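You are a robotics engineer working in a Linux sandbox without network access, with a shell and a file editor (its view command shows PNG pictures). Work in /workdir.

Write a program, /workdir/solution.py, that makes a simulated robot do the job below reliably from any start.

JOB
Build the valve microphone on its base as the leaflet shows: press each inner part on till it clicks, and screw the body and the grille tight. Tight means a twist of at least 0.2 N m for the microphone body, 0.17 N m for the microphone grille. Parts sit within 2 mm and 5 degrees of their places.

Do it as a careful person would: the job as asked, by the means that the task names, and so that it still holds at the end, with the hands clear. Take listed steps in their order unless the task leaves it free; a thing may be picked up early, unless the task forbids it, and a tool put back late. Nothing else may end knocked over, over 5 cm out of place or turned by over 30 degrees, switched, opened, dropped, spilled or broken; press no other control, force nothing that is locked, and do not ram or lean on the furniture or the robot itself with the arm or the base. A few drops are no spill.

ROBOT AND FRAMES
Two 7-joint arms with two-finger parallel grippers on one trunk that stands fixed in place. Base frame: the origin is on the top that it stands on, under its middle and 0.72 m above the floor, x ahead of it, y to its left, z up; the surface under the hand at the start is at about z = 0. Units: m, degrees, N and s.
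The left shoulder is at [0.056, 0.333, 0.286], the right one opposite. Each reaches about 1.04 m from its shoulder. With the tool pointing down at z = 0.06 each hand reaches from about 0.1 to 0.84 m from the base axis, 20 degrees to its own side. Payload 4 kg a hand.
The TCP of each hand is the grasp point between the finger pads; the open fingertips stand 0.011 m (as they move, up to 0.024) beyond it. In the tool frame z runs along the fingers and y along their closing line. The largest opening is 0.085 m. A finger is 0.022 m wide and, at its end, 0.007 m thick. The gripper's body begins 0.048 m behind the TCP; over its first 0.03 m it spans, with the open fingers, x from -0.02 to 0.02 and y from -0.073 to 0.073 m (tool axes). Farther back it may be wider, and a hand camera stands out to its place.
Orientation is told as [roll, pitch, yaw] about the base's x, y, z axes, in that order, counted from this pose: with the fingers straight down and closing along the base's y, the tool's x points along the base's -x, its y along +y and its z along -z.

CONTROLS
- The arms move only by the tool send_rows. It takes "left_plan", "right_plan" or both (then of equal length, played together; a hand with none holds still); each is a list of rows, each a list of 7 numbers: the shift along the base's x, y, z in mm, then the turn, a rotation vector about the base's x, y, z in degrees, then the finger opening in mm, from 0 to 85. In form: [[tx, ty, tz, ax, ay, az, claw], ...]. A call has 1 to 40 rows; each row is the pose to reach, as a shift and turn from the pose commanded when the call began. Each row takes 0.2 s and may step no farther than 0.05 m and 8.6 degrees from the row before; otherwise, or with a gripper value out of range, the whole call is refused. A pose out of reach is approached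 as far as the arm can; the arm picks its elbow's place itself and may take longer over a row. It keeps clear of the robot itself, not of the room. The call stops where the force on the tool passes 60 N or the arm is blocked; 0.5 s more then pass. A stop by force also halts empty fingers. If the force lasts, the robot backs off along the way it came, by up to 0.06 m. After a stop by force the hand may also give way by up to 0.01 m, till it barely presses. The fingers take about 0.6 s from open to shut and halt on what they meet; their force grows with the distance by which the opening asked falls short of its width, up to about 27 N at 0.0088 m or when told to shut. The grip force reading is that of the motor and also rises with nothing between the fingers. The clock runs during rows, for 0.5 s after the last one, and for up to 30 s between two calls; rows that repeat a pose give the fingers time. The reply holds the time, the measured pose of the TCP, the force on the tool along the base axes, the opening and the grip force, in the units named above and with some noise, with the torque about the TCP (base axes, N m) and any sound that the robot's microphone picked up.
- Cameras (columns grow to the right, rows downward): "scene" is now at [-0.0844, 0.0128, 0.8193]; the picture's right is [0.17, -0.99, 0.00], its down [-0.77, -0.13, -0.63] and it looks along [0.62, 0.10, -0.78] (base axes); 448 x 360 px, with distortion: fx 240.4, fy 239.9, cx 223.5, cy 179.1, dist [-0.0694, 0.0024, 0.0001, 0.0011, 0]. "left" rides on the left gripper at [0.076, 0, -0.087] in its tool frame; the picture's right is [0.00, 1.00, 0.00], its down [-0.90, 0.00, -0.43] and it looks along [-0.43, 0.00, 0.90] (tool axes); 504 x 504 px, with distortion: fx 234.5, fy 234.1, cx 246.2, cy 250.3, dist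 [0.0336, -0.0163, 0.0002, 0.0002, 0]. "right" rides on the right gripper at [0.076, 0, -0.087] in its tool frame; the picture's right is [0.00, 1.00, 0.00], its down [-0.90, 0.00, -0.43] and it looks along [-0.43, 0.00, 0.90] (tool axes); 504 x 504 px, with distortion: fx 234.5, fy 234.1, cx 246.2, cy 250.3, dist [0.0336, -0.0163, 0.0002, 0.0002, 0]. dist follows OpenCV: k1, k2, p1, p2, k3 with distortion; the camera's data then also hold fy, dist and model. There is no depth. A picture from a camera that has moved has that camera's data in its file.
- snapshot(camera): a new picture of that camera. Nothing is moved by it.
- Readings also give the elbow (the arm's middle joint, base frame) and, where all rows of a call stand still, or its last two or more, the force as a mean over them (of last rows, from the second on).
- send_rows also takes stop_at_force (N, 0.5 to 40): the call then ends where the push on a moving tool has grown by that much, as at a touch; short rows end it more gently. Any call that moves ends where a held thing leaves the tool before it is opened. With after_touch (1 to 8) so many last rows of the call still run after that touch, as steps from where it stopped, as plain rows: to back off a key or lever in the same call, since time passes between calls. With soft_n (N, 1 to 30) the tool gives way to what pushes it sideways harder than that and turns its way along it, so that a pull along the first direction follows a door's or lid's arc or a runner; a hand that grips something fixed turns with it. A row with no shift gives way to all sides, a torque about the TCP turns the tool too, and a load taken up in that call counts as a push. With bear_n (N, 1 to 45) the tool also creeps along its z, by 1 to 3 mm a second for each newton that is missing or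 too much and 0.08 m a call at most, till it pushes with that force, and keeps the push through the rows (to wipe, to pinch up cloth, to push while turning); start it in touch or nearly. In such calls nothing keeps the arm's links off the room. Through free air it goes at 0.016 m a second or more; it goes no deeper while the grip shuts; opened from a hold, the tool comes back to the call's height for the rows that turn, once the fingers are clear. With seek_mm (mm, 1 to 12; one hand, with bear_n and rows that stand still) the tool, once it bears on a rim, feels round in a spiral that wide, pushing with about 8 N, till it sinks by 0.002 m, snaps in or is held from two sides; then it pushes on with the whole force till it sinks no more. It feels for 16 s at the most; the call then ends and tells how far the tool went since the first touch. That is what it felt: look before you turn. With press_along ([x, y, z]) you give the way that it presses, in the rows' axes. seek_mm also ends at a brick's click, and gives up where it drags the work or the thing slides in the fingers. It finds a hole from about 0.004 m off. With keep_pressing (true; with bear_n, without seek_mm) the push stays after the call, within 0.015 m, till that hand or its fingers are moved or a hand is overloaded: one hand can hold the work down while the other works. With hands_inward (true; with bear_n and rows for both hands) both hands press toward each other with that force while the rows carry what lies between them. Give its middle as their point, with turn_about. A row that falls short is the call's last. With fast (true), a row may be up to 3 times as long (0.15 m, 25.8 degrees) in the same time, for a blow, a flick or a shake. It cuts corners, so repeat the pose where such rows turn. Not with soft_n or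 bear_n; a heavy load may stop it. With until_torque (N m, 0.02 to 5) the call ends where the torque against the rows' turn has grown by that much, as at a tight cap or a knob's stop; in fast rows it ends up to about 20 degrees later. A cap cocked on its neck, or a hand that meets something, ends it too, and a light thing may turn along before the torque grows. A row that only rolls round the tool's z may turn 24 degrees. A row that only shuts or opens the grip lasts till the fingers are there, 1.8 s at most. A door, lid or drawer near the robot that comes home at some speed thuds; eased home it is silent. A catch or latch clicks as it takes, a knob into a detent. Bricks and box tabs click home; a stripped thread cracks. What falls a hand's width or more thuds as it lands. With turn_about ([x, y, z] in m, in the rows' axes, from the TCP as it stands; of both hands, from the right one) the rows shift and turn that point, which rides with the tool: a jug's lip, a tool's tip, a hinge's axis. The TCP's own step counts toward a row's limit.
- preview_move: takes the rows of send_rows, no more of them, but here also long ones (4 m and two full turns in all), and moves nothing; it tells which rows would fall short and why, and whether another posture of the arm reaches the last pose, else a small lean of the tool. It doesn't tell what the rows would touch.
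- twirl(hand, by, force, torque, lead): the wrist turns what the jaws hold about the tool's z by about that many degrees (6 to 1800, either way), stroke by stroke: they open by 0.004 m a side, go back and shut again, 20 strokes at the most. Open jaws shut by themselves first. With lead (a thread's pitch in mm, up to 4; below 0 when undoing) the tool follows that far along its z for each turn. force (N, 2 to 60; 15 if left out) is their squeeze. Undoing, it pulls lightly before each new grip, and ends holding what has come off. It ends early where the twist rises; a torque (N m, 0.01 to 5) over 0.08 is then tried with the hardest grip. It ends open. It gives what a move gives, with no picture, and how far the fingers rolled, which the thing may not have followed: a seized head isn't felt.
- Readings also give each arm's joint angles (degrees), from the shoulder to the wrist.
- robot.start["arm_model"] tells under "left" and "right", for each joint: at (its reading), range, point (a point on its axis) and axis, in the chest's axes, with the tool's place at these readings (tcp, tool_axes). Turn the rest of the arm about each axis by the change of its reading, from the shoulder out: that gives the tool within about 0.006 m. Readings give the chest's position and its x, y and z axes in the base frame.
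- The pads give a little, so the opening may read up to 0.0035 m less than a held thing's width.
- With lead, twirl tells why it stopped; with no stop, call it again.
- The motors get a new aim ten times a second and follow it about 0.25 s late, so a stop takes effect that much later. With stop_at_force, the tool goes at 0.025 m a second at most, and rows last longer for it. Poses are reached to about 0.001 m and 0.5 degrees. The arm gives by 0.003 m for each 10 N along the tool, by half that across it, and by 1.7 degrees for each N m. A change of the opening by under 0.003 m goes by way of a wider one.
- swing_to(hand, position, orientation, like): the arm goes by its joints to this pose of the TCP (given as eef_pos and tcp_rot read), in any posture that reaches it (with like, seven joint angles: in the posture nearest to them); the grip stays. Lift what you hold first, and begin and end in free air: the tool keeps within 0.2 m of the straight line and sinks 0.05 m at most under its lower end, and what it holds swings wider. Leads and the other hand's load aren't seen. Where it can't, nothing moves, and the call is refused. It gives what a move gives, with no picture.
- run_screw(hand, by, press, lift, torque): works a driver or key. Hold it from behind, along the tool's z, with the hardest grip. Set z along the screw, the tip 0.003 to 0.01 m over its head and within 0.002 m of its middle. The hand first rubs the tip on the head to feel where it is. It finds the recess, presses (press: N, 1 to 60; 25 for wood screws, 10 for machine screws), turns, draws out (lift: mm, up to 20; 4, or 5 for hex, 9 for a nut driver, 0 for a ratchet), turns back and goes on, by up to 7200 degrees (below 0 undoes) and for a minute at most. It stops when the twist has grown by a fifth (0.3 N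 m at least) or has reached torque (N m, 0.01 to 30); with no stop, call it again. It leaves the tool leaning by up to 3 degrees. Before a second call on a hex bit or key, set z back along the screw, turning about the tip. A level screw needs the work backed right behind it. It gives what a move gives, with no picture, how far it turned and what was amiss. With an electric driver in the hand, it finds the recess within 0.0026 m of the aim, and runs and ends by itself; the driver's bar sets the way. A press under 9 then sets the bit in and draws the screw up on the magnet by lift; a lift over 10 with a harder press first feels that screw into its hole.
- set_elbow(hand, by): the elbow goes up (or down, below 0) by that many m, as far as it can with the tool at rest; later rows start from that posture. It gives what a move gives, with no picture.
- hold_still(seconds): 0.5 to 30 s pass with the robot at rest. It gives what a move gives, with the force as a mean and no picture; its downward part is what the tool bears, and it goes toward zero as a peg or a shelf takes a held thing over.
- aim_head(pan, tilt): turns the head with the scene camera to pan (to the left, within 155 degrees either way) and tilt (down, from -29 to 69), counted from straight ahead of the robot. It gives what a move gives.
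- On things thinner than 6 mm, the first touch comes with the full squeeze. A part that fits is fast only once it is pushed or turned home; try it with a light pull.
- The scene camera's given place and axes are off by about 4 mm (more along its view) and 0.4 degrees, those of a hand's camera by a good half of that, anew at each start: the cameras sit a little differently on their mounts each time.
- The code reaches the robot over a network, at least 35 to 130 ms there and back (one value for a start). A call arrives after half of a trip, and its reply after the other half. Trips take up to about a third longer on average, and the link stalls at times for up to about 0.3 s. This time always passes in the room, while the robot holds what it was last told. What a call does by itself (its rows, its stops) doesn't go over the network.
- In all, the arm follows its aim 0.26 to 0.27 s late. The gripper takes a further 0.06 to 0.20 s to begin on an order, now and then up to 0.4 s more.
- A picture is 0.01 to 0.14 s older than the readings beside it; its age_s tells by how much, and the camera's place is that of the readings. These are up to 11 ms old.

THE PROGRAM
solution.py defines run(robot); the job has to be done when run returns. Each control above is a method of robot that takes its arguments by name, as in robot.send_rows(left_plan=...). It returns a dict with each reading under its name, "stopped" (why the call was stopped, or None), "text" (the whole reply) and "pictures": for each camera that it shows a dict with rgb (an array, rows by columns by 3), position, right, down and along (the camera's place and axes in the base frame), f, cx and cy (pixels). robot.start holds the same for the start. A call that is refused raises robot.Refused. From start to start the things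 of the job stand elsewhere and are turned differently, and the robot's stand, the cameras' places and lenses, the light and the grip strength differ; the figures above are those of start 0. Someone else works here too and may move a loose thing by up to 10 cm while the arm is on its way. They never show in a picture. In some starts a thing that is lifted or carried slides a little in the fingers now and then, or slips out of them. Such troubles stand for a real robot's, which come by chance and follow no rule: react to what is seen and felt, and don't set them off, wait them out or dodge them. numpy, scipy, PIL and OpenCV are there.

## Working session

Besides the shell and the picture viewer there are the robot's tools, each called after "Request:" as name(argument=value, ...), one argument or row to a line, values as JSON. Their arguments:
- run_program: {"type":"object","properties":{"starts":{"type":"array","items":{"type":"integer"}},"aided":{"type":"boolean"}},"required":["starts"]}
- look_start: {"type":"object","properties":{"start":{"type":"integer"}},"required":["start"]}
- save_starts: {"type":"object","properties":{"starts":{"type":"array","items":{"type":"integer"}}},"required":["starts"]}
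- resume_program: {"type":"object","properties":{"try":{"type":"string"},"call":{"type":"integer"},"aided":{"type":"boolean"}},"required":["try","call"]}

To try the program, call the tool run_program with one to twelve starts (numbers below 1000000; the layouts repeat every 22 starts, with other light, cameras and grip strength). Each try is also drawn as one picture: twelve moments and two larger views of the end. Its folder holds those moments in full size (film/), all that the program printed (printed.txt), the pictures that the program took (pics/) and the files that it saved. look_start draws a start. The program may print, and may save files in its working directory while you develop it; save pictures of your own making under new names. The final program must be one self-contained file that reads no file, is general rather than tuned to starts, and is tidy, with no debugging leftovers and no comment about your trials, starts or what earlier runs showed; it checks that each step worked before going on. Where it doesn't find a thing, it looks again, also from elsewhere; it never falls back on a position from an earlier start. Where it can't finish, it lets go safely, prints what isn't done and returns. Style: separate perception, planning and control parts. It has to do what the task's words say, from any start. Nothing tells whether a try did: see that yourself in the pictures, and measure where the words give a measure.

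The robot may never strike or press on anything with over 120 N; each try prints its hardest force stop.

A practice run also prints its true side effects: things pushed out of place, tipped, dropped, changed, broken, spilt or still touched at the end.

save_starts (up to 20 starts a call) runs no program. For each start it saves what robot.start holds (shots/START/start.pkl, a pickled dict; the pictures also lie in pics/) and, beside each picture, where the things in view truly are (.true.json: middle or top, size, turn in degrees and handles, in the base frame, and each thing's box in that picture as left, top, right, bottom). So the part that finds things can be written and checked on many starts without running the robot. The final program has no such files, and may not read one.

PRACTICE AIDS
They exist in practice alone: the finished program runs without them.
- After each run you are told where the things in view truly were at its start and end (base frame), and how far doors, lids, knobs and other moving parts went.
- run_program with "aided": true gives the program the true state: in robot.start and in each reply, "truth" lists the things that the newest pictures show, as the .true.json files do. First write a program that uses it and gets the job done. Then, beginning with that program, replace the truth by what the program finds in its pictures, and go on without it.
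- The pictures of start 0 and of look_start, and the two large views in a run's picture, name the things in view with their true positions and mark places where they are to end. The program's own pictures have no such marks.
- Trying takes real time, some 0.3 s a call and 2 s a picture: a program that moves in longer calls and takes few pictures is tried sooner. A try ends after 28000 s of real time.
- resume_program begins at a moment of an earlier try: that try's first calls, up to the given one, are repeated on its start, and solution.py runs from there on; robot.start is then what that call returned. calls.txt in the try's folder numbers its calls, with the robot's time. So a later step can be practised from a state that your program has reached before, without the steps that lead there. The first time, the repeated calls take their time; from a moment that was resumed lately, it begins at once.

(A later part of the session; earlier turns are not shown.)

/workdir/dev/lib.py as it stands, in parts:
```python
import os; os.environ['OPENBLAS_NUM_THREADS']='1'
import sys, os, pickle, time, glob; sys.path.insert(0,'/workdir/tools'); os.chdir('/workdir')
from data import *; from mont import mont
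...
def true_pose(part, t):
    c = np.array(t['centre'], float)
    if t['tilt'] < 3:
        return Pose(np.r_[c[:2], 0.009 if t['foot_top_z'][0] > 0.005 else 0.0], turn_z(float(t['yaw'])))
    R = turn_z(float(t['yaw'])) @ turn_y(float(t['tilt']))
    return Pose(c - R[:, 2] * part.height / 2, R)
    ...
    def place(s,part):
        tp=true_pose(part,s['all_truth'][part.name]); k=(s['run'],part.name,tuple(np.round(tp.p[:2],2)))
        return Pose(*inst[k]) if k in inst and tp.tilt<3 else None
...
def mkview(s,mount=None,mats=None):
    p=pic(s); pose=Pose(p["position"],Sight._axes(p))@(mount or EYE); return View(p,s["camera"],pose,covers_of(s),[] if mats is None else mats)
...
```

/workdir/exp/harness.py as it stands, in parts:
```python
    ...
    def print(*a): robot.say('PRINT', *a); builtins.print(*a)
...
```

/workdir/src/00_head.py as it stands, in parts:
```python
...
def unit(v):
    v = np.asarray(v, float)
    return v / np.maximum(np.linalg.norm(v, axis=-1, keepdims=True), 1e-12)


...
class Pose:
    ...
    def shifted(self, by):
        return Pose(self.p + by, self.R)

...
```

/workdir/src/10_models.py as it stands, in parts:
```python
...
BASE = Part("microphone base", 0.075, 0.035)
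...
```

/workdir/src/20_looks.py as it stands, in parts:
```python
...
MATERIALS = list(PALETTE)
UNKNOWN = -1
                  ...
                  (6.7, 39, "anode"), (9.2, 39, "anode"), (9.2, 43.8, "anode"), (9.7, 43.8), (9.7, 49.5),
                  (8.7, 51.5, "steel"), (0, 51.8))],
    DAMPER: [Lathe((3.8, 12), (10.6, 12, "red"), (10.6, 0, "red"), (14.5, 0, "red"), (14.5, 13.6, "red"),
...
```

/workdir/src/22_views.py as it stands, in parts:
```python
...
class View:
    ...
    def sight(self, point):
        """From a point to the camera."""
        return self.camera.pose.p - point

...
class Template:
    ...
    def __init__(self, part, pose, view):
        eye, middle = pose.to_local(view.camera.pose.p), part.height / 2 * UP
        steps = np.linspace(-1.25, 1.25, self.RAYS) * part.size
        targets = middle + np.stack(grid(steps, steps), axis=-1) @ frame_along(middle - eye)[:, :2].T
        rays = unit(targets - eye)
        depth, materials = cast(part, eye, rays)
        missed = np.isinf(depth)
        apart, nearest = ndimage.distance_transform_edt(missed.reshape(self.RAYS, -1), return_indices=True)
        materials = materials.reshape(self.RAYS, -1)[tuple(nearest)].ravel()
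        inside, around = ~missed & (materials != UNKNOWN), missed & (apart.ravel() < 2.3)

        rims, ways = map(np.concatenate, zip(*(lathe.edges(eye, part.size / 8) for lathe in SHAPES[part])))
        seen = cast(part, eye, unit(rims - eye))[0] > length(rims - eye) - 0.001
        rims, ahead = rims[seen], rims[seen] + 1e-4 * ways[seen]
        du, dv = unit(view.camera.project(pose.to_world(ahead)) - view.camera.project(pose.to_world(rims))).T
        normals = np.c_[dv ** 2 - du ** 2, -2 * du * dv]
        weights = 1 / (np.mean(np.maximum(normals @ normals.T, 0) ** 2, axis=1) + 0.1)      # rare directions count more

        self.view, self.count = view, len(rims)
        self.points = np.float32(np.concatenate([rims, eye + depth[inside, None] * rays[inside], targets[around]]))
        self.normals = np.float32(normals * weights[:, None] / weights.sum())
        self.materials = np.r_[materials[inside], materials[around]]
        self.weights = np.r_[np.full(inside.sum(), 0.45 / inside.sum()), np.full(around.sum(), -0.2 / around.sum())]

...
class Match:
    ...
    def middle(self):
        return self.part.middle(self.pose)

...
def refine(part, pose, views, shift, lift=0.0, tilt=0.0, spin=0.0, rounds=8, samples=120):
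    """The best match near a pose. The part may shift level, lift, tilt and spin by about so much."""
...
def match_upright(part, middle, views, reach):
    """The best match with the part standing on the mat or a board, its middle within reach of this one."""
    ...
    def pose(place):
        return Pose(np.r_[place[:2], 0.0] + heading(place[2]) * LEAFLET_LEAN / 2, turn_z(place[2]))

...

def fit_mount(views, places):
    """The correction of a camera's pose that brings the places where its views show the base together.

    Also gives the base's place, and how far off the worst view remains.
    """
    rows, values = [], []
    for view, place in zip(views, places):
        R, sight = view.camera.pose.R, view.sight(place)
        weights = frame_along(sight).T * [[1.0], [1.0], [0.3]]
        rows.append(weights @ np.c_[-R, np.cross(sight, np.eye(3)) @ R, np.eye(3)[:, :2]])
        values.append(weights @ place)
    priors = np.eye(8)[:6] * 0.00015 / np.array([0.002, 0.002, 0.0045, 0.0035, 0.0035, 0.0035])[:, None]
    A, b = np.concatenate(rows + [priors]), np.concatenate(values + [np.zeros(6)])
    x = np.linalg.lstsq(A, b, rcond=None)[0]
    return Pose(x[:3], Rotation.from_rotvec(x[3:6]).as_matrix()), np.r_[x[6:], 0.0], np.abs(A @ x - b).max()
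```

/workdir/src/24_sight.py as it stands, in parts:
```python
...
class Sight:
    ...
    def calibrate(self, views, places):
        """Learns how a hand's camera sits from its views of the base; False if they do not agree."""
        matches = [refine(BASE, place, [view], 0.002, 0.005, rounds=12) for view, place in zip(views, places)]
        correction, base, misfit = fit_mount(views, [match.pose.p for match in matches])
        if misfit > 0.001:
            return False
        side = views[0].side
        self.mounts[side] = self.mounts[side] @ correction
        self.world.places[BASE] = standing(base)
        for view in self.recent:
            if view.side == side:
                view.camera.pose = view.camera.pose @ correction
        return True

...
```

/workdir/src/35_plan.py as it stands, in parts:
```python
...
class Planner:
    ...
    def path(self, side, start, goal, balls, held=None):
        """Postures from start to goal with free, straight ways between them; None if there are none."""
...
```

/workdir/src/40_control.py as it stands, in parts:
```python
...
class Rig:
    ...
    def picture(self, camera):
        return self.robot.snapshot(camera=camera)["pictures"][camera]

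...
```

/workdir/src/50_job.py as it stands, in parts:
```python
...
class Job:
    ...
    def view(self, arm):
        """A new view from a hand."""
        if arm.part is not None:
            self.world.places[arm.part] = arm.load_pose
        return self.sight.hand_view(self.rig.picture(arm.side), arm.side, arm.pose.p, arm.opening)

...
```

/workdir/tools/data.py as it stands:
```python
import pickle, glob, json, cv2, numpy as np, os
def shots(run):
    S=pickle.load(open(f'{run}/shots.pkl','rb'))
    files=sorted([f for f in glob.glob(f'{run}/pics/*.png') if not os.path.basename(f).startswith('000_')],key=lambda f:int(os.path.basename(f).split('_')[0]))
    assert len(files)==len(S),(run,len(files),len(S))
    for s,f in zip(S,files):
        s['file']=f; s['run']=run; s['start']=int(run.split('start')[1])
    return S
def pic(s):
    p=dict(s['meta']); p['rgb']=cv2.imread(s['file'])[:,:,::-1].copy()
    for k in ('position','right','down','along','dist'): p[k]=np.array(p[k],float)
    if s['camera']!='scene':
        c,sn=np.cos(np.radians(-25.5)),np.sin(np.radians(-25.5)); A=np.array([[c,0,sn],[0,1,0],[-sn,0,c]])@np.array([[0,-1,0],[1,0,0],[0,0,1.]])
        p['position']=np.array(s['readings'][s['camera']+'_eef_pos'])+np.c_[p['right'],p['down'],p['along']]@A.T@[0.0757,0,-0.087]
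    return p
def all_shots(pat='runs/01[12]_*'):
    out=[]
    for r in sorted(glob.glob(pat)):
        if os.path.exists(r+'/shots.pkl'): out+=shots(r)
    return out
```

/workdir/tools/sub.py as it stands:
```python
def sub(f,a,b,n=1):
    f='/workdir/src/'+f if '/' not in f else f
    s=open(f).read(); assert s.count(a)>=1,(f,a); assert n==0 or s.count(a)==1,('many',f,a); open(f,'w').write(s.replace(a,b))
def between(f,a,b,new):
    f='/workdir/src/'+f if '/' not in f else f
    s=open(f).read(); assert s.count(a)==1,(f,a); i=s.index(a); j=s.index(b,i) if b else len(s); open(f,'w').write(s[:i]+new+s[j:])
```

View /workdir/dev/x.png

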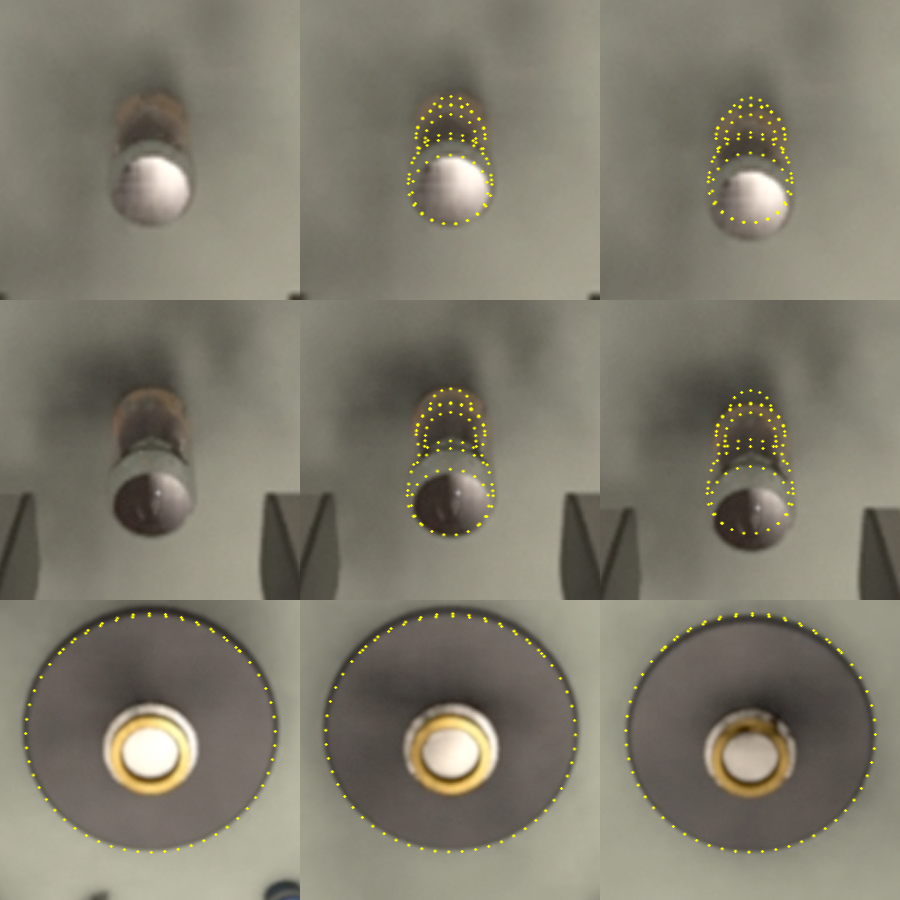

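```bash
cd /workdir && python3 - <<'EOF'
import sys; sys.path.insert(0,'/workdir/tools')
from sub import *
sub('20_looks.py','(8.7, 51.5, "steel"), (0, 51.8))]','(8.7, 51.5, "steel"), (0, 51.8, "steel"))]')
sub('22_views.py','''        missed = np.isinf(depth)
''','''        if pose.tilt > 45:      # steel that does not face up mirrors the table
            materials[materials == MATERIALS.index("steel")] = UNKNOWN
        missed = np.isinf(depth)
''')
sub('22_views.py','''def fit_mount(views, places):''','''def base_from_size(view, place):
    """Where a view shows the base near a place, with its distance taken from its size in the picture."""
    along = unit(view.sight(place.p))
    rough = [refine(BASE, place.shifted(nearer * along), [view], 0.001, 0.002, rounds=5)
             for nearer in np.linspace(-0.012, 0.012, 7)]
    return refine(BASE, max(rough, key=lambda match: match.score).pose, [view], 0.0006, 0.002).pose.p


def fit_mount(views, places):''')
between('24_sight.py','        matches = [refine(BASE, place','        if misfit','''        correction, base, misfit = fit_mount(views, [base_from_size(*pair) for pair in zip(views, places)])
''')
EOF
cat > dev/t20.py <<'EOF'
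exec(open('/workdir/dev/lib.py').read())
for run in sorted(glob.glob('runs/017_*')+glob.glob('runs/013_*'))[int(sys.argv[1])::2]:
    if not os.path.exists(run+'/shots.pkl'): continue
    S=[s for s in shots(run) if s['tag']=='look microphone base']
    for i in range(0,min(len(S),6),3):
        views=[mkview(s) for s in S[i:i+3]]; tp=true_pose(BASE,S[i]['all_truth'][BASE.name])
        pl=[match_upright(BASE,BASE.middle(tp),[v],0.015).pose for v in views]
        old=[refine(BASE,p,[v],0.002,0.005,rounds=12).pose.p for v,p in zip(views,pl)]; new=[base_from_size(v,p) for v,p in zip(views,pl)]
        out=''
        for P in (old,new):
            c,b,mis=fit_mount(views,P); out+=' | z %s mount %s err %s mis %.2f'%(np.round(np.array(P)[:,2]*1000,1),np.round(c.p*1000,1),np.round((b-tp.p)[:2]*1000,1),mis*1000)
        print(run[5:],S[i]['camera'][0],out)
EOF
python3 dev/t20.py 0 > /tmp/a.txt & python3 dev/t20.py 1 > /tmp/b.txt; wait; cat /tmp/a.txt /tmp/b.txt
```

```text
013_start89 r  | z [-3.2  0.3 -1.1] mount [ 1.9  2.9 -0.9] err [-0.4  0.1] mis 0.22 | z [-3.1  0.4 -1.2] mount [ 1.9  2.9 -0.9] err [-0.4  0.1] mis 0.22
013_start89 l  | z [-0.   0.1 -0.7] mount [-0.   0.5  0.1] err [-0.2  0.1] mis 0.28 | z [-0.   0.1 -0.7] mount [-0.   0.5  0.1] err [-0.2  0.1] mis 0.29
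017_start100 l  | z [0.9 0.4 0.3] mount [1.5 1.4 1.4] err [-0.5 -0. ] mis 0.12 | z [0.9 0.5 0.3] mount [1.5 1.3 1.4] err [-0.5 -0. ] mis 0.11
017_start100 r  | z [-5.  -5.  -4.7] mount [-0.   0.1 -5.4] err [-0.4  0.2] mis 0.21 | z [-5.2 -5.1 -4.7] mount [-0.   0.1 -5.5] err [-0.4  0.2] mis 0.22
017_start105 r  | z [1.1 3.4 3. ] mount [1.7 1.3 3.1] err [-0.5  0.1] mis 0.12 | z [1.1 3.4 2.9] mount [1.6 1.3 3. ] err [-0.5  0.1] mis 0.12
017_start105 l  | z [4.6 4.3 4.1] mount [ 2.7 -1.4  3.9] err [-0.4  0.2] mis 0.20 | z [4.6 4.4 4.1] mount [ 2.7 -1.4  4. ] err [-0.4  0.2] mis 0.20
017_start107 r  | z [2.1 2.9 2.4] mount [-0.   0.4  2.8] err [0.1 0. ] mis 0.09 | z [2.1 2.8 2.3] mount [-0.   0.4  2.8] err [0.1 0.1] mis 0.09
017_start107 l  | z [3.7 3.5 4.3] mount [-0.1 -0.4  4. ] err [0.1 0. ] mis 0.15 | z [3.7 3.5 4.3] mount [-0.1 -0.4  4. ] err [0.1 0. ] mis 0.15
017_start109 l  | z [3.6 2.9 3. ] mount [ 0.6 -0.2  3.4] err [-0.7 -0.3] mis 0.14 | z [3.6 2.8 2.9] mount [ 0.6 -0.1  3.3] err [-0.6 -0.3] mis 0.15
017_start109 r  | z [-1.9 -2.1 -2.3] mount [ 1.7  2.4 -0.9] err [-0.6 -0. ] mis 0.21 | z [-1.9 -2.1 -2.4] mount [ 1.7  2.4 -0.9] err [-0.6 -0. ] mis 0.22
017_start111 r  | z [-0.1  2.1  1.9] mount [2.5 1.4 1.6] err [-0.3  0.1] mis 0.19 | z [-0.1  2.   1.8] mount [2.5 1.4 1.6] err [-0.3  0.1] mis 0.19
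017_start111 l  | z [ 0.3  0.6 -0. ] mount [-0.6  1.4  1.1] err [-0.2  0.3] mis 0.10 | z [ 0.3  0.6 -0.1] mount [-0.6  1.4  1.1] err [-0.2  0.3] mis 0.10
017_start95 l  | z [-1.2 -1.2 -1.4] mount [-0.3 -0.9 -1.9] err [-0.  -0.6] mis 0.06 | z [-1.3 -1.2 -1.3] mount [-0.3 -0.9 -1.9] err [-0.  -0.6] mis 0.08
017_start95 r  | z [3.3 3.6 3.3] mount [-1.6 -1.2  3.1] err [ 0.1 -0.7] mis 0.12 | z [3.3 3.7 3.4] mount [-1.6 -1.2  3.1] err [ 0.1 -0.7] mis 0.12
013_start91 r  | z [0.2 0.4 0.1] mount [-0.1  2.1  1.5] err [0.5 0.3] mis 0.16 | z [0.2 0.4 0.1] mount [-0.1  2.1  1.5] err [0.5 0.3] mis 0.16
013_start91 l  | z [-2.  -2.8 -2.5] mount [ 1.6  2.4 -1.3] err [0.4 0.2] mis 0.18 | z [-2.1 -2.8 -2.7] mount [ 1.6  2.4 -1.4] err [0.4 0.3] mis 0.18
017_start103 l  | z [-1.7 -1.2 -1.7] mount [-1.1  0.7 -1.4] err [0.3 0.6] mis 0.21 | z [-1.8 -1.6 -1.7] mount [-1.1  0.7 -1.6] err [0.3 0.6] mis 0.16
017_start103 r  | z [3.8 3.5 2.2] mount [ 2.  -2.7  2.2] err [0.4 0.4] mis 0.20 | z [3.9 3.4 2.2] mount [ 2.  -2.7  2.2] err [0.3 0.4] mis 0.20
017_start108 r  | z [-1.  -0.7 -0.6] mount [-0.9 -0.4 -1.1] err [-0.4 -0.3] mis 0.07 | z [-0.9 -0.7 -0.5] mount [-0.9 -0.4 -1.1] err [-0.4 -0.3] mis 0.07
017_start108 l  | z [1.  0.7 0.1] mount [-0.8  2.3  2. ] err [-0.5 -0.4] mis 0.22 | z [0.9 0.7 0.2] mount [-0.8  2.3  2. ] err [-0.5 -0.4] mis 0.22
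017_start110 r  | z [2.  5.  3.7] mount [1.5 1.8 4.3] err [0.3 0.2] mis 0.14 | z [2.  5.  3.6] mount [1.5 1.8 4.3] err [0.3 0.2] mis 0.14
017_start110 l  | z [-4.9 -4.9 -4.9] mount [ 0.6 -0.1 -5.5] err [0.2 0.2] mis 0.18 | z [-5.  -4.8 -4.9] mount [ 0.6 -0.1 -5.5] err [0.2 0.2] mis 0.18
017_start114 l  | z [1.2 1.1 1.2] mount [ 0.4 -0.5  1. ] err [ 0.8 -0.6] mis 0.27 | z [1.1 1.  1.2] mount [ 0.4 -0.5  1. ] err [ 0.8 -0.6] mis 0.26
017_start114 r  | z [1.2 1.2 1.2] mount [0.4 2.1 2.6] err [ 0.5 -0.7] mis 0.16 | z [1.3 1.2 1.2] mount [0.4 2.1 2.6] err [ 0.5 -0.7] mis 0.16
017_start97 r  | z [-0.5 -0.2  0.6] mount [ 1.4 -0.   0.1] err [-0.3  0.2] mis 0.20 | z [-0.5 -0.2  0.6] mount [ 1.4 -0.   0.1] err [-0.3  0.2] mis 0.18
017_start97 l  | z [1.  0.9 7.2] mount [-0.8 -0.7  2.7] err [-0.8 -0.9] mis 1.41 | z [7.5 7.5 7.3] mount [-1.1 -0.5  7.9] err [-0.1  0.1] mis 0.26
```

```bash
cd /workdir; ls; wc -l src/*.py; cat tools/build.sh; cat src/00_head.py src/10_models.py src/15_robot.py
```

```text
dev
exp
pics
runs
shots
solution.py
src
start0
tools
view
  124 src/00_head.py
  101 src/10_models.py
  157 src/15_robot.py
  155 src/20_looks.py
  383 src/22_views.py
  219 src/24_sight.py
  319 src/35_plan.py
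  205 src/40_control.py
  353 src/50_job.py
 2016 total
#!/bin/bash
# build.sh dev [extra] | final
cd /workdir
if [ "$1" = final ]; then cat src/*.py > solution.py; else cat src/*.py exp/logproxy.py exp/harness.py $2 > solution.py; fi
python3 -c "import ast;ast.parse(open('solution.py').read())" && python3 -m pyflakes solution.py 2>/dev/null; wc -l solution.py
"""Builds the valve microphone on its base.

The file has four parts:
  1. geometry and the models of the parts,
  2. perception: pictures -> where the parts, the base and the leaflet are,
  3. planning: kinematics, clearance, paths, views and grasps,
  4. control: moving, gripping, pressing, screwing, and the job itself.
Lengths are in metres and angles in degrees unless a name says otherwise.
"""
import heapq
import itertools
from collections import deque
from dataclasses import dataclass, field

import cv2
import numpy as np
from scipy import ndimage
from scipy.spatial.transform import Rotation

# =====================================================================================
# Geometry
# =====================================================================================

UP = np.array([0.0, 0.0, 1.0])
TOOL_DOWN = np.diag([-1.0, 1.0, -1.0])      # the tool's axes at roll, pitch, yaw = 0


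def unit(v):
    v = np.asarray(v, float)
    return v / np.maximum(np.linalg.norm(v, axis=-1, keepdims=True), 1e-12)


def length(v):
    return np.linalg.norm(v, axis=-1)


def angle_between(a, b):
    return np.degrees(np.arccos(np.clip(np.sum(unit(a) * unit(b), axis=-1), -1, 1)))


def wrap(angle):
    return (angle + 180.0) % 360.0 - 180.0


def grid(*ranges):
    """All combinations of the values, one flat array for each range."""
    return [g.ravel().astype(float) for g in np.meshgrid(*ranges, indexing="ij")]


def heading(angle):
    """Level unit vector(s) at this angle from the base's x."""
    a = np.radians(angle)
    return np.stack([np.cos(a), np.sin(a), np.zeros_like(a)], axis=-1)


def turn(axis, angle):
    """Rotation matrix (or a stack of them) about an axis."""
    return Rotation.from_rotvec(unit(axis) * np.radians(angle)[..., None]).as_matrix()


def turn_z(angle):
    return turn(UP, angle)


def turn_y(angle):
    return turn([0.0, 1.0, 0.0], angle)


def rotation_vector(R):
    return Rotation.from_matrix(R).as_rotvec(degrees=True)


def frame_along(axis, hint=(0.31, 0.95, 0.0)):
    """A rotation matrix with this z axis and its y axis as near to the hint as can be."""
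    z = unit(axis)
    x = np.cross(hint, z)
    x = unit(x if length(x) > 1e-3 else np.cross(UP, z))
    return np.stack([x, np.cross(z, x), z], axis=-1)


def cylinder_gap(beside, beyond):
    """The distance to a cylinder of points that are so far outside its wall and beyond its ends."""
    return np.where((beside > 0) & (beyond > 0), np.hypot(beside, beyond), np.maximum(beside, beyond))


@dataclass
class Pose:
    """A frame: its origin p and its axes, the columns of R."""
    p: np.ndarray
    R: np.ndarray

    @property
    def axis(self):
        return self.R[..., 2]

    @property
    def tilt(self):
        return float(angle_between(self.axis, UP))

    def __matmul__(self, other):
        return Pose(self.p + (self.R @ other.p[..., None])[..., 0], self.R @ other.R)

    def __getitem__(self, index):
        return Pose(self.p[index], self.R[index])

    def inverse(self):
        back = np.swapaxes(self.R, -1, -2)
        return Pose(-(back @ self.p[..., None])[..., 0], back)

    def to_world(self, points):
        return points @ np.swapaxes(self.R, -1, -2) + self.p[..., None, :]

    def to_local(self, points):
        return (points - self.p) @ self.R

    def shifted(self, by):
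        return Pose(self.p + by, self.R)

    def backed(self, distance):
        return Pose(self.p - distance * self.axis, self.R)


def standing(place):
    return Pose(np.asarray(place, float), np.eye(3))


# =====================================================================================
# Models: the parts, as the leaflet shows them
# =====================================================================================


@dataclass(frozen=True)
class Section:
    """A stretch of a part's axis by which it can be held."""
    width: float
    low: float
    high: float
    floor: float = -1.0     # the pads have to stay above this, where the part is wider below
    yaws: tuple = tuple(range(0, 360, 15))


@dataclass(frozen=True, eq=False)
class Part:
    """A part. Its frame has its origin in the middle of its bottom and z along its axis."""
    name: str
    radius: float
    height: float
    entry: float = 0.0      # its bottom's height where it meets the rim of its seat
    seat: float = 0.0       # its bottom's height when it is home
    grip_tip: float = 0.0   # the fingertips' height above its bottom while it is mounted
    sections: tuple = ()    # the first one is held while it is mounted
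    torque: float = 0.0     # the twist to screw it on with; none if it is pressed on
    round: bool = True

    @property
    def top(self):
        return self.seat + self.height

    @property
    def size(self):
        """The radius of the ball that holds it."""
        return float(np.hypot(self.radius, self.height / 2))

    @property
    def grip_width(self):
        return self.sections[0].width

    def middle(self, pose):
        return pose.p + pose.axis * self.height / 2

    def hull(self, pose):
        """Points all over the cylinder that holds it."""
        heights = np.linspace(0.0, self.height, 2 + int(self.height / 0.025))
        ring = self.radius * heading(np.arange(0.0, 360.0, 45.0))
        return pose.to_world((ring + heights[:, None, None] * UP).reshape(-1, 3))

    def gap(self, pose, points):
        """How far points are from that cylinder; below zero inside it."""
        x, y, z = pose.to_local(points).T
        return cylinder_gap(np.hypot(x, y) - self.radius, np.maximum(-z, z - self.height))


BASE = Part("microphone base", 0.075, 0.035)
BASE_PLATE = 0.012
TRANSFORMER = Part("output transformer", 0.015, 0.033, 0.035, 0.025, 0.0135,
                   (Section(0.030, 0.0, 0.026),))
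CIRCUIT = Part("round circuit board", 0.0205, 0.020, 0.058, 0.051, 0.0125,
               (Section(0.023, 0.010, 0.020, 0.0115), Section(0.041, 0.008, 0.010)))
VALVE = Part("microphone valve", 0.0105, 0.053, 0.071, 0.065, 0.028, (Section(0.021, 0.009, 0.047),))
DAMPER = Part("valve damper", 0.0145, 0.015, 0.118, 0.106, 0.004, (Section(0.029, 0.0, 0.015),))
BODY = Part("microphone body", 0.026, 0.113, 0.035, 0.025, 0.068, (Section(0.052, 0.0, 0.103),), 0.30)
MOUNT = Part("capsule mount", 0.0205, 0.021, 0.138, 0.132, 0.0135,
             (Section(0.019, 0.012, 0.021, 0.013), Section(0.041, 0.007, 0.011)))
CAPSULE = Part("microphone capsule", 0.017, 0.048, 0.153, 0.145, 0.022,
               (Section(0.012, 0.018, 0.044, yaws=(0, 180)), Section(0.034, 0.029, 0.033, yaws=(90, 270))),
               round=False)
GRILLE = Part("microphone grille", 0.026, 0.074, 0.138, 0.129, 0.039, (Section(0.052, 0.0, 0.060),), 0.26)
ORDER = (TRANSFORMER, CIRCUIT, VALVE, DAMPER, BODY, MOUNT, CAPSULE, GRILLE)

THREAD_PITCH = 0.0015
BOARD_TOP = 0.009

# The leaflet's frame: origin in the middle of the card's lower edge, x the way it faces.
LEAFLET_WIDTH, LEAFLET_HEIGHT, LEAFLET_LEAN, LEAFLET_DEPTH = 0.42, 0.264, 0.15, 0.193


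@dataclass
class World:
    """What is known of the table."""
    table: np.ndarray = None                        # the corners of its mat, anticlockwise
    leaflet: Pose = None
    places: dict = field(default_factory=dict)      # the base and the loose parts -> Pose
    mounted: list = field(default_factory=list)

    @property
    def loose(self):
        return [part for part in ORDER if part not in self.mounted]

    @property
    def missing(self):
        return [part for part in [BASE] + self.loose if part not in self.places]

    @property
    def stack_top(self):
        return max(part.top for part in [BASE] + self.mounted)


# =====================================================================================
# Models: the robot
# =====================================================================================

SIDES = ("left", "right")
OTHER = {"left": "right", "right": "left"}
MIRROR = {"left": 1.0, "right": -1.0}
SHOULDER = {side: np.array([0.06, 0.33 * MIRROR[side], 0.2858]) for side in SIDES}
UPPER_ARM, FOREARM, WRIST_TO_TCP = 0.4208, 0.3143, 0.3095
JOINT_LOW = np.array([-160.0, -115.0, -160.0, 9.0, -160.0, -111.0, -160.0])
JOINT_HIGH = np.array([160.0, 115.0, 160.0, 140.0, 160.0, 111.0, 160.0])
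FLANGE = np.diag([-1.0, -1.0, 1.0])
PARK = np.array([-75.0, 8.0, 0.0, 82.0, 0.0, 85.0, 0.0])


def forward(side, q):
    """Elbow, wrist and tool pose for joint angles q (..., 7)."""
    m = MIRROR[side]
    q = np.moveaxis(np.asarray(q, float), -1, 0)
    upper = turn_z(-m * q[0]) @ turn_y(q[1]) @ turn_z(m * q[2])
    lower = upper @ turn_y(q[3])
    R = lower @ turn_z(m * q[4]) @ turn_y(q[5]) @ turn_z(m * q[6]) @ FLANGE
    elbow = SHOULDER[side] + UPPER_ARM * upper[..., 2]
    wrist = elbow + FOREARM * lower[..., 2]
    return elbow, wrist, Pose(wrist + WRIST_TO_TCP * R[..., 2], R)


def inverse(side, tool):
    """Joint angles, elbow at its highest, for tool pose(s), and whether they are in range."""
    m = MIRROR[side]
    w = tool.p - WRIST_TO_TCP * tool.axis - SHOULDER[side]
    d = length(w)
    bend = (d ** 2 - UPPER_ARM ** 2 - FOREARM ** 2) / (2 * UPPER_ARM * FOREARM)
    lift = (d ** 2 + UPPER_ARM ** 2 - FOREARM ** 2) / (2 * UPPER_ARM * d)
    azimuth = np.degrees(np.arctan2(w[..., 1], w[..., 0]))
    q4 = np.degrees(np.arccos(np.clip(bend, -1, 1)))
    q2 = angle_between(w, UP) - np.degrees(np.arccos(np.clip(lift, -1, 1)))
    M = np.swapaxes(turn_z(azimuth) @ turn_y(q2 + q4), -1, -2) @ tool.R @ FLANGE
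    q5 = np.degrees(np.arctan2(M[..., 1, 2], M[..., 0, 2]))
    q6 = np.degrees(np.arccos(np.clip(M[..., 2, 2], -1, 1)))
    q7 = np.degrees(np.arctan2(M[..., 2, 1], -M[..., 2, 0]))
    flip = np.abs(q5) > 100
    q = np.stack([-m * azimuth, q2, np.zeros_like(q2), q4, m * wrap(q5 + 180 * flip),
                  np.where(flip, -q6, q6), m * wrap(q7 + 180 * flip)], axis=-1)
    return q, np.all((q > JOINT_LOW) & (q < JOINT_HIGH), axis=-1)


def leaning_tool(side, point, lean):
    """The tool at a point, leaning away from the shoulder, its camera on the far side."""
    out = np.asarray(point) - SHOULDER[side]
    azimuth = np.degrees(np.arctan2(out[..., 1], out[..., 0]))
    return Pose(np.asarray(point, float), turn_z(azimuth + 180) @ turn_y(lean) @ TOOL_DOWN)


WIDE_OPEN = 0.085
CAMERA_AT = np.array([0.0757, 0.0, -0.087])
CAMERA_AXES = turn_y(-25.5) @ turn_z(90.0)      # right, down, along in the tool's frame
TRUNK = (((0.0, 0.0, 0.0), (0.0, 0.0, 0.09), 0.053), ((0.065, 0.0, 0.075), (-0.14, 0.0, 0.075), 0.042),
         ((0.0, 0.0, 0.08), (-0.075, 0.0, 0.68), 0.036))
HEAD = ((-0.09, 0.0, 0.66), (-0.1, 0.0, 0.92), 0.09)


def finger_reach(opening):
    """How far the fingertips stand beyond the TCP."""
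    return float(np.interp(opening, [0.0, 0.03, 0.052, 0.07, 0.085],
                           [0.0241, 0.0237, 0.0205, 0.016, 0.0109]))


def hand_balls(opening, shuts_to=None):
    """Balls (x, y, z, radius) in the tool's frame that cover the hand."""
    tip, y = finger_reach(opening if shuts_to is None else shuts_to), opening / 2
    finger = [(x, y + out, tip, 0.0) for x in (-0.011, 0.011) for out in (0.0, 0.007)]
    finger += [(x, y + 0.004, tip - back, 0.004) for x in (-0.007, 0.0, 0.007)
               for back in (0.004, 0.012)]
    finger += [(x, y + 0.007, tip - 0.024, 0.007) for x in (-0.005, 0.005)]
    finger += [(0.0, y + 0.013, tip - 0.038, 0.013), (0.0, y + 0.017, tip - 0.056, 0.017),
               (0.0, min(y + 0.02, 0.054), -0.066, 0.021), (0.0, 0.018, -0.07, 0.022)]
    finger += [(x, 0.018, -0.044, 0.013) for x in (-0.008, 0.008)]
    rest = [(0.0, 0.0, -0.10, 0.041), (0.0, 0.0, -0.14, 0.045), (0.0, 0.0, -0.19, 0.05),
            (0.0, 0.0, -0.25, 0.052), (0.076, 0.0, -0.095, 0.024), (0.05, 0.0, -0.115, 0.02)]
    return np.concatenate([finger, np.array(finger) * [1, -1, 1, 1], rest])


def gripper_solids(opening):
    """The corners, in the tool's frame, of convex solids that cover what its camera sees of the gripper."""
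    def slab(x, y0, y1, z):
        return [(side * x, y, z) for side in (-1, 1) for y in (y0, y1)]

    tip, y = finger_reach(opening), opening / 2 - 0.003
    finger = np.array(slab(0.013, y, y + 0.013, tip + 0.002) + slab(0.013, y, y + 0.03, tip - 0.04))
    links = np.array(slab(0.021, y, y + 0.036, tip - 0.036) + slab(0.021, 0.008, 0.075, -0.064))
    palm = np.array(slab(0.02, -0.03, 0.03, -0.045) + slab(0.038, -0.045, 0.045, -0.075))
    return [finger, finger * [1, -1, 1], links, links * [1, -1, 1], palm]


def load_balls(part, hold):
    """Balls that cover a part held with the tool at the pose hold in the part's frame."""
    points = part.hull(hold.inverse())
    return np.c_[points, np.zeros(len(points))]


def robot_rods(parked):
    """(start, end, radius) of the trunk, the shoulders' posts and the arms that are parked."""
    rods = [*TRUNK] + [(SHOULDER[side] * [1, 1, 0], SHOULDER[side] + 0.05 * UP, 0.052) for side in SIDES]
    for side in parked:
        elbow, wrist, tool = forward(side, PARK)
        rods += [(SHOULDER[side], elbow, 0.07), (elbow, wrist, 0.07), (wrist, tool.p, 0.10)]
    return rods


class Obstacles:
    """All that one arm has to keep clear of: cylinders, and the leaflet as a prism."""

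    def __init__(self, world, side, without=()):
        rods = robot_rods([OTHER[side]]) + [HEAD]
        for part, pose in world.places.items():
            if part in without:
                continue
            if part is BASE:
                rods.append((pose.p, pose.p + BASE_PLATE * UP, BASE.radius))
                rods.append((pose.p, pose.p + world.stack_top * UP, BODY.radius))
            else:
                rods.append((pose.p, pose.p + part.height * pose.axis, part.radius))
        self.start, end, self.radius = (np.array(column, float) for column in zip(*rods))
        self.axis, self.length = unit(end - self.start), length(end - self.start)
        self.leaflet = world.leaflet

    def distance(self, points):
        flat = points.reshape(-1, 3)
        along = flat @ self.axis.T - np.sum(self.start * self.axis, axis=1)
        square = (np.sum(flat ** 2, axis=1)[:, None] - 2 * flat @ self.start.T
                  + np.sum(self.start ** 2, axis=1))
        beside = np.sqrt(np.maximum(square - along ** 2, 0.0)) - self.radius
        gaps = cylinder_gap(beside, np.maximum(-along, along - self.length)).min(axis=1)
        if self.leaflet is not None:
            x, y, z = self.leaflet.to_local(flat).T
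            front = unit([LEAFLET_HEIGHT, LEAFLET_LEAN])
            back = unit([-LEAFLET_HEIGHT, LEAFLET_DEPTH - LEAFLET_LEAN])
            faces = [front[0] * x + front[1] * z, back[0] * (x + LEAFLET_DEPTH) + back[1] * z,
                     np.abs(y) - LEAFLET_WIDTH / 2, z - LEAFLET_HEIGHT]
            gaps = np.minimum(gaps, np.max(faces, axis=0) - 0.005)
        return gaps.reshape(points.shape[:-1])

    def clearance(self, side, q, balls):
        """For postures q (n, 7): the least gap to any obstacle, and the lowest point's height."""
        elbow, wrist, tool = forward(side, q)
        upper = [SHOULDER[side] + share * (elbow - SHOULDER[side]) for share in (0.45, 0.65, 0.85)]
        lower = [elbow + share * (wrist - elbow) for share in (0.0, 0.25, 0.5, 0.75, 1.0)]
        points = np.concatenate([tool.to_world(balls[:, :3]), np.stack(upper + lower, axis=1)], axis=1)
        radii = np.r_[balls[:, 3], 0.055, 0.055, 0.06, 0.065, 0.06, 0.055, 0.052, 0.052]
        return (self.distance(points) - radii).min(axis=1), (points[..., 2] - radii).min(axis=1)

    def in_sight(self, eye, point, width):
        line = np.linspace(eye, point + 0.03 * unit(eye - point), 25)
        return bool(np.all(self.distance(line) > width * np.linspace(0.0, 1.0, 25)))
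```

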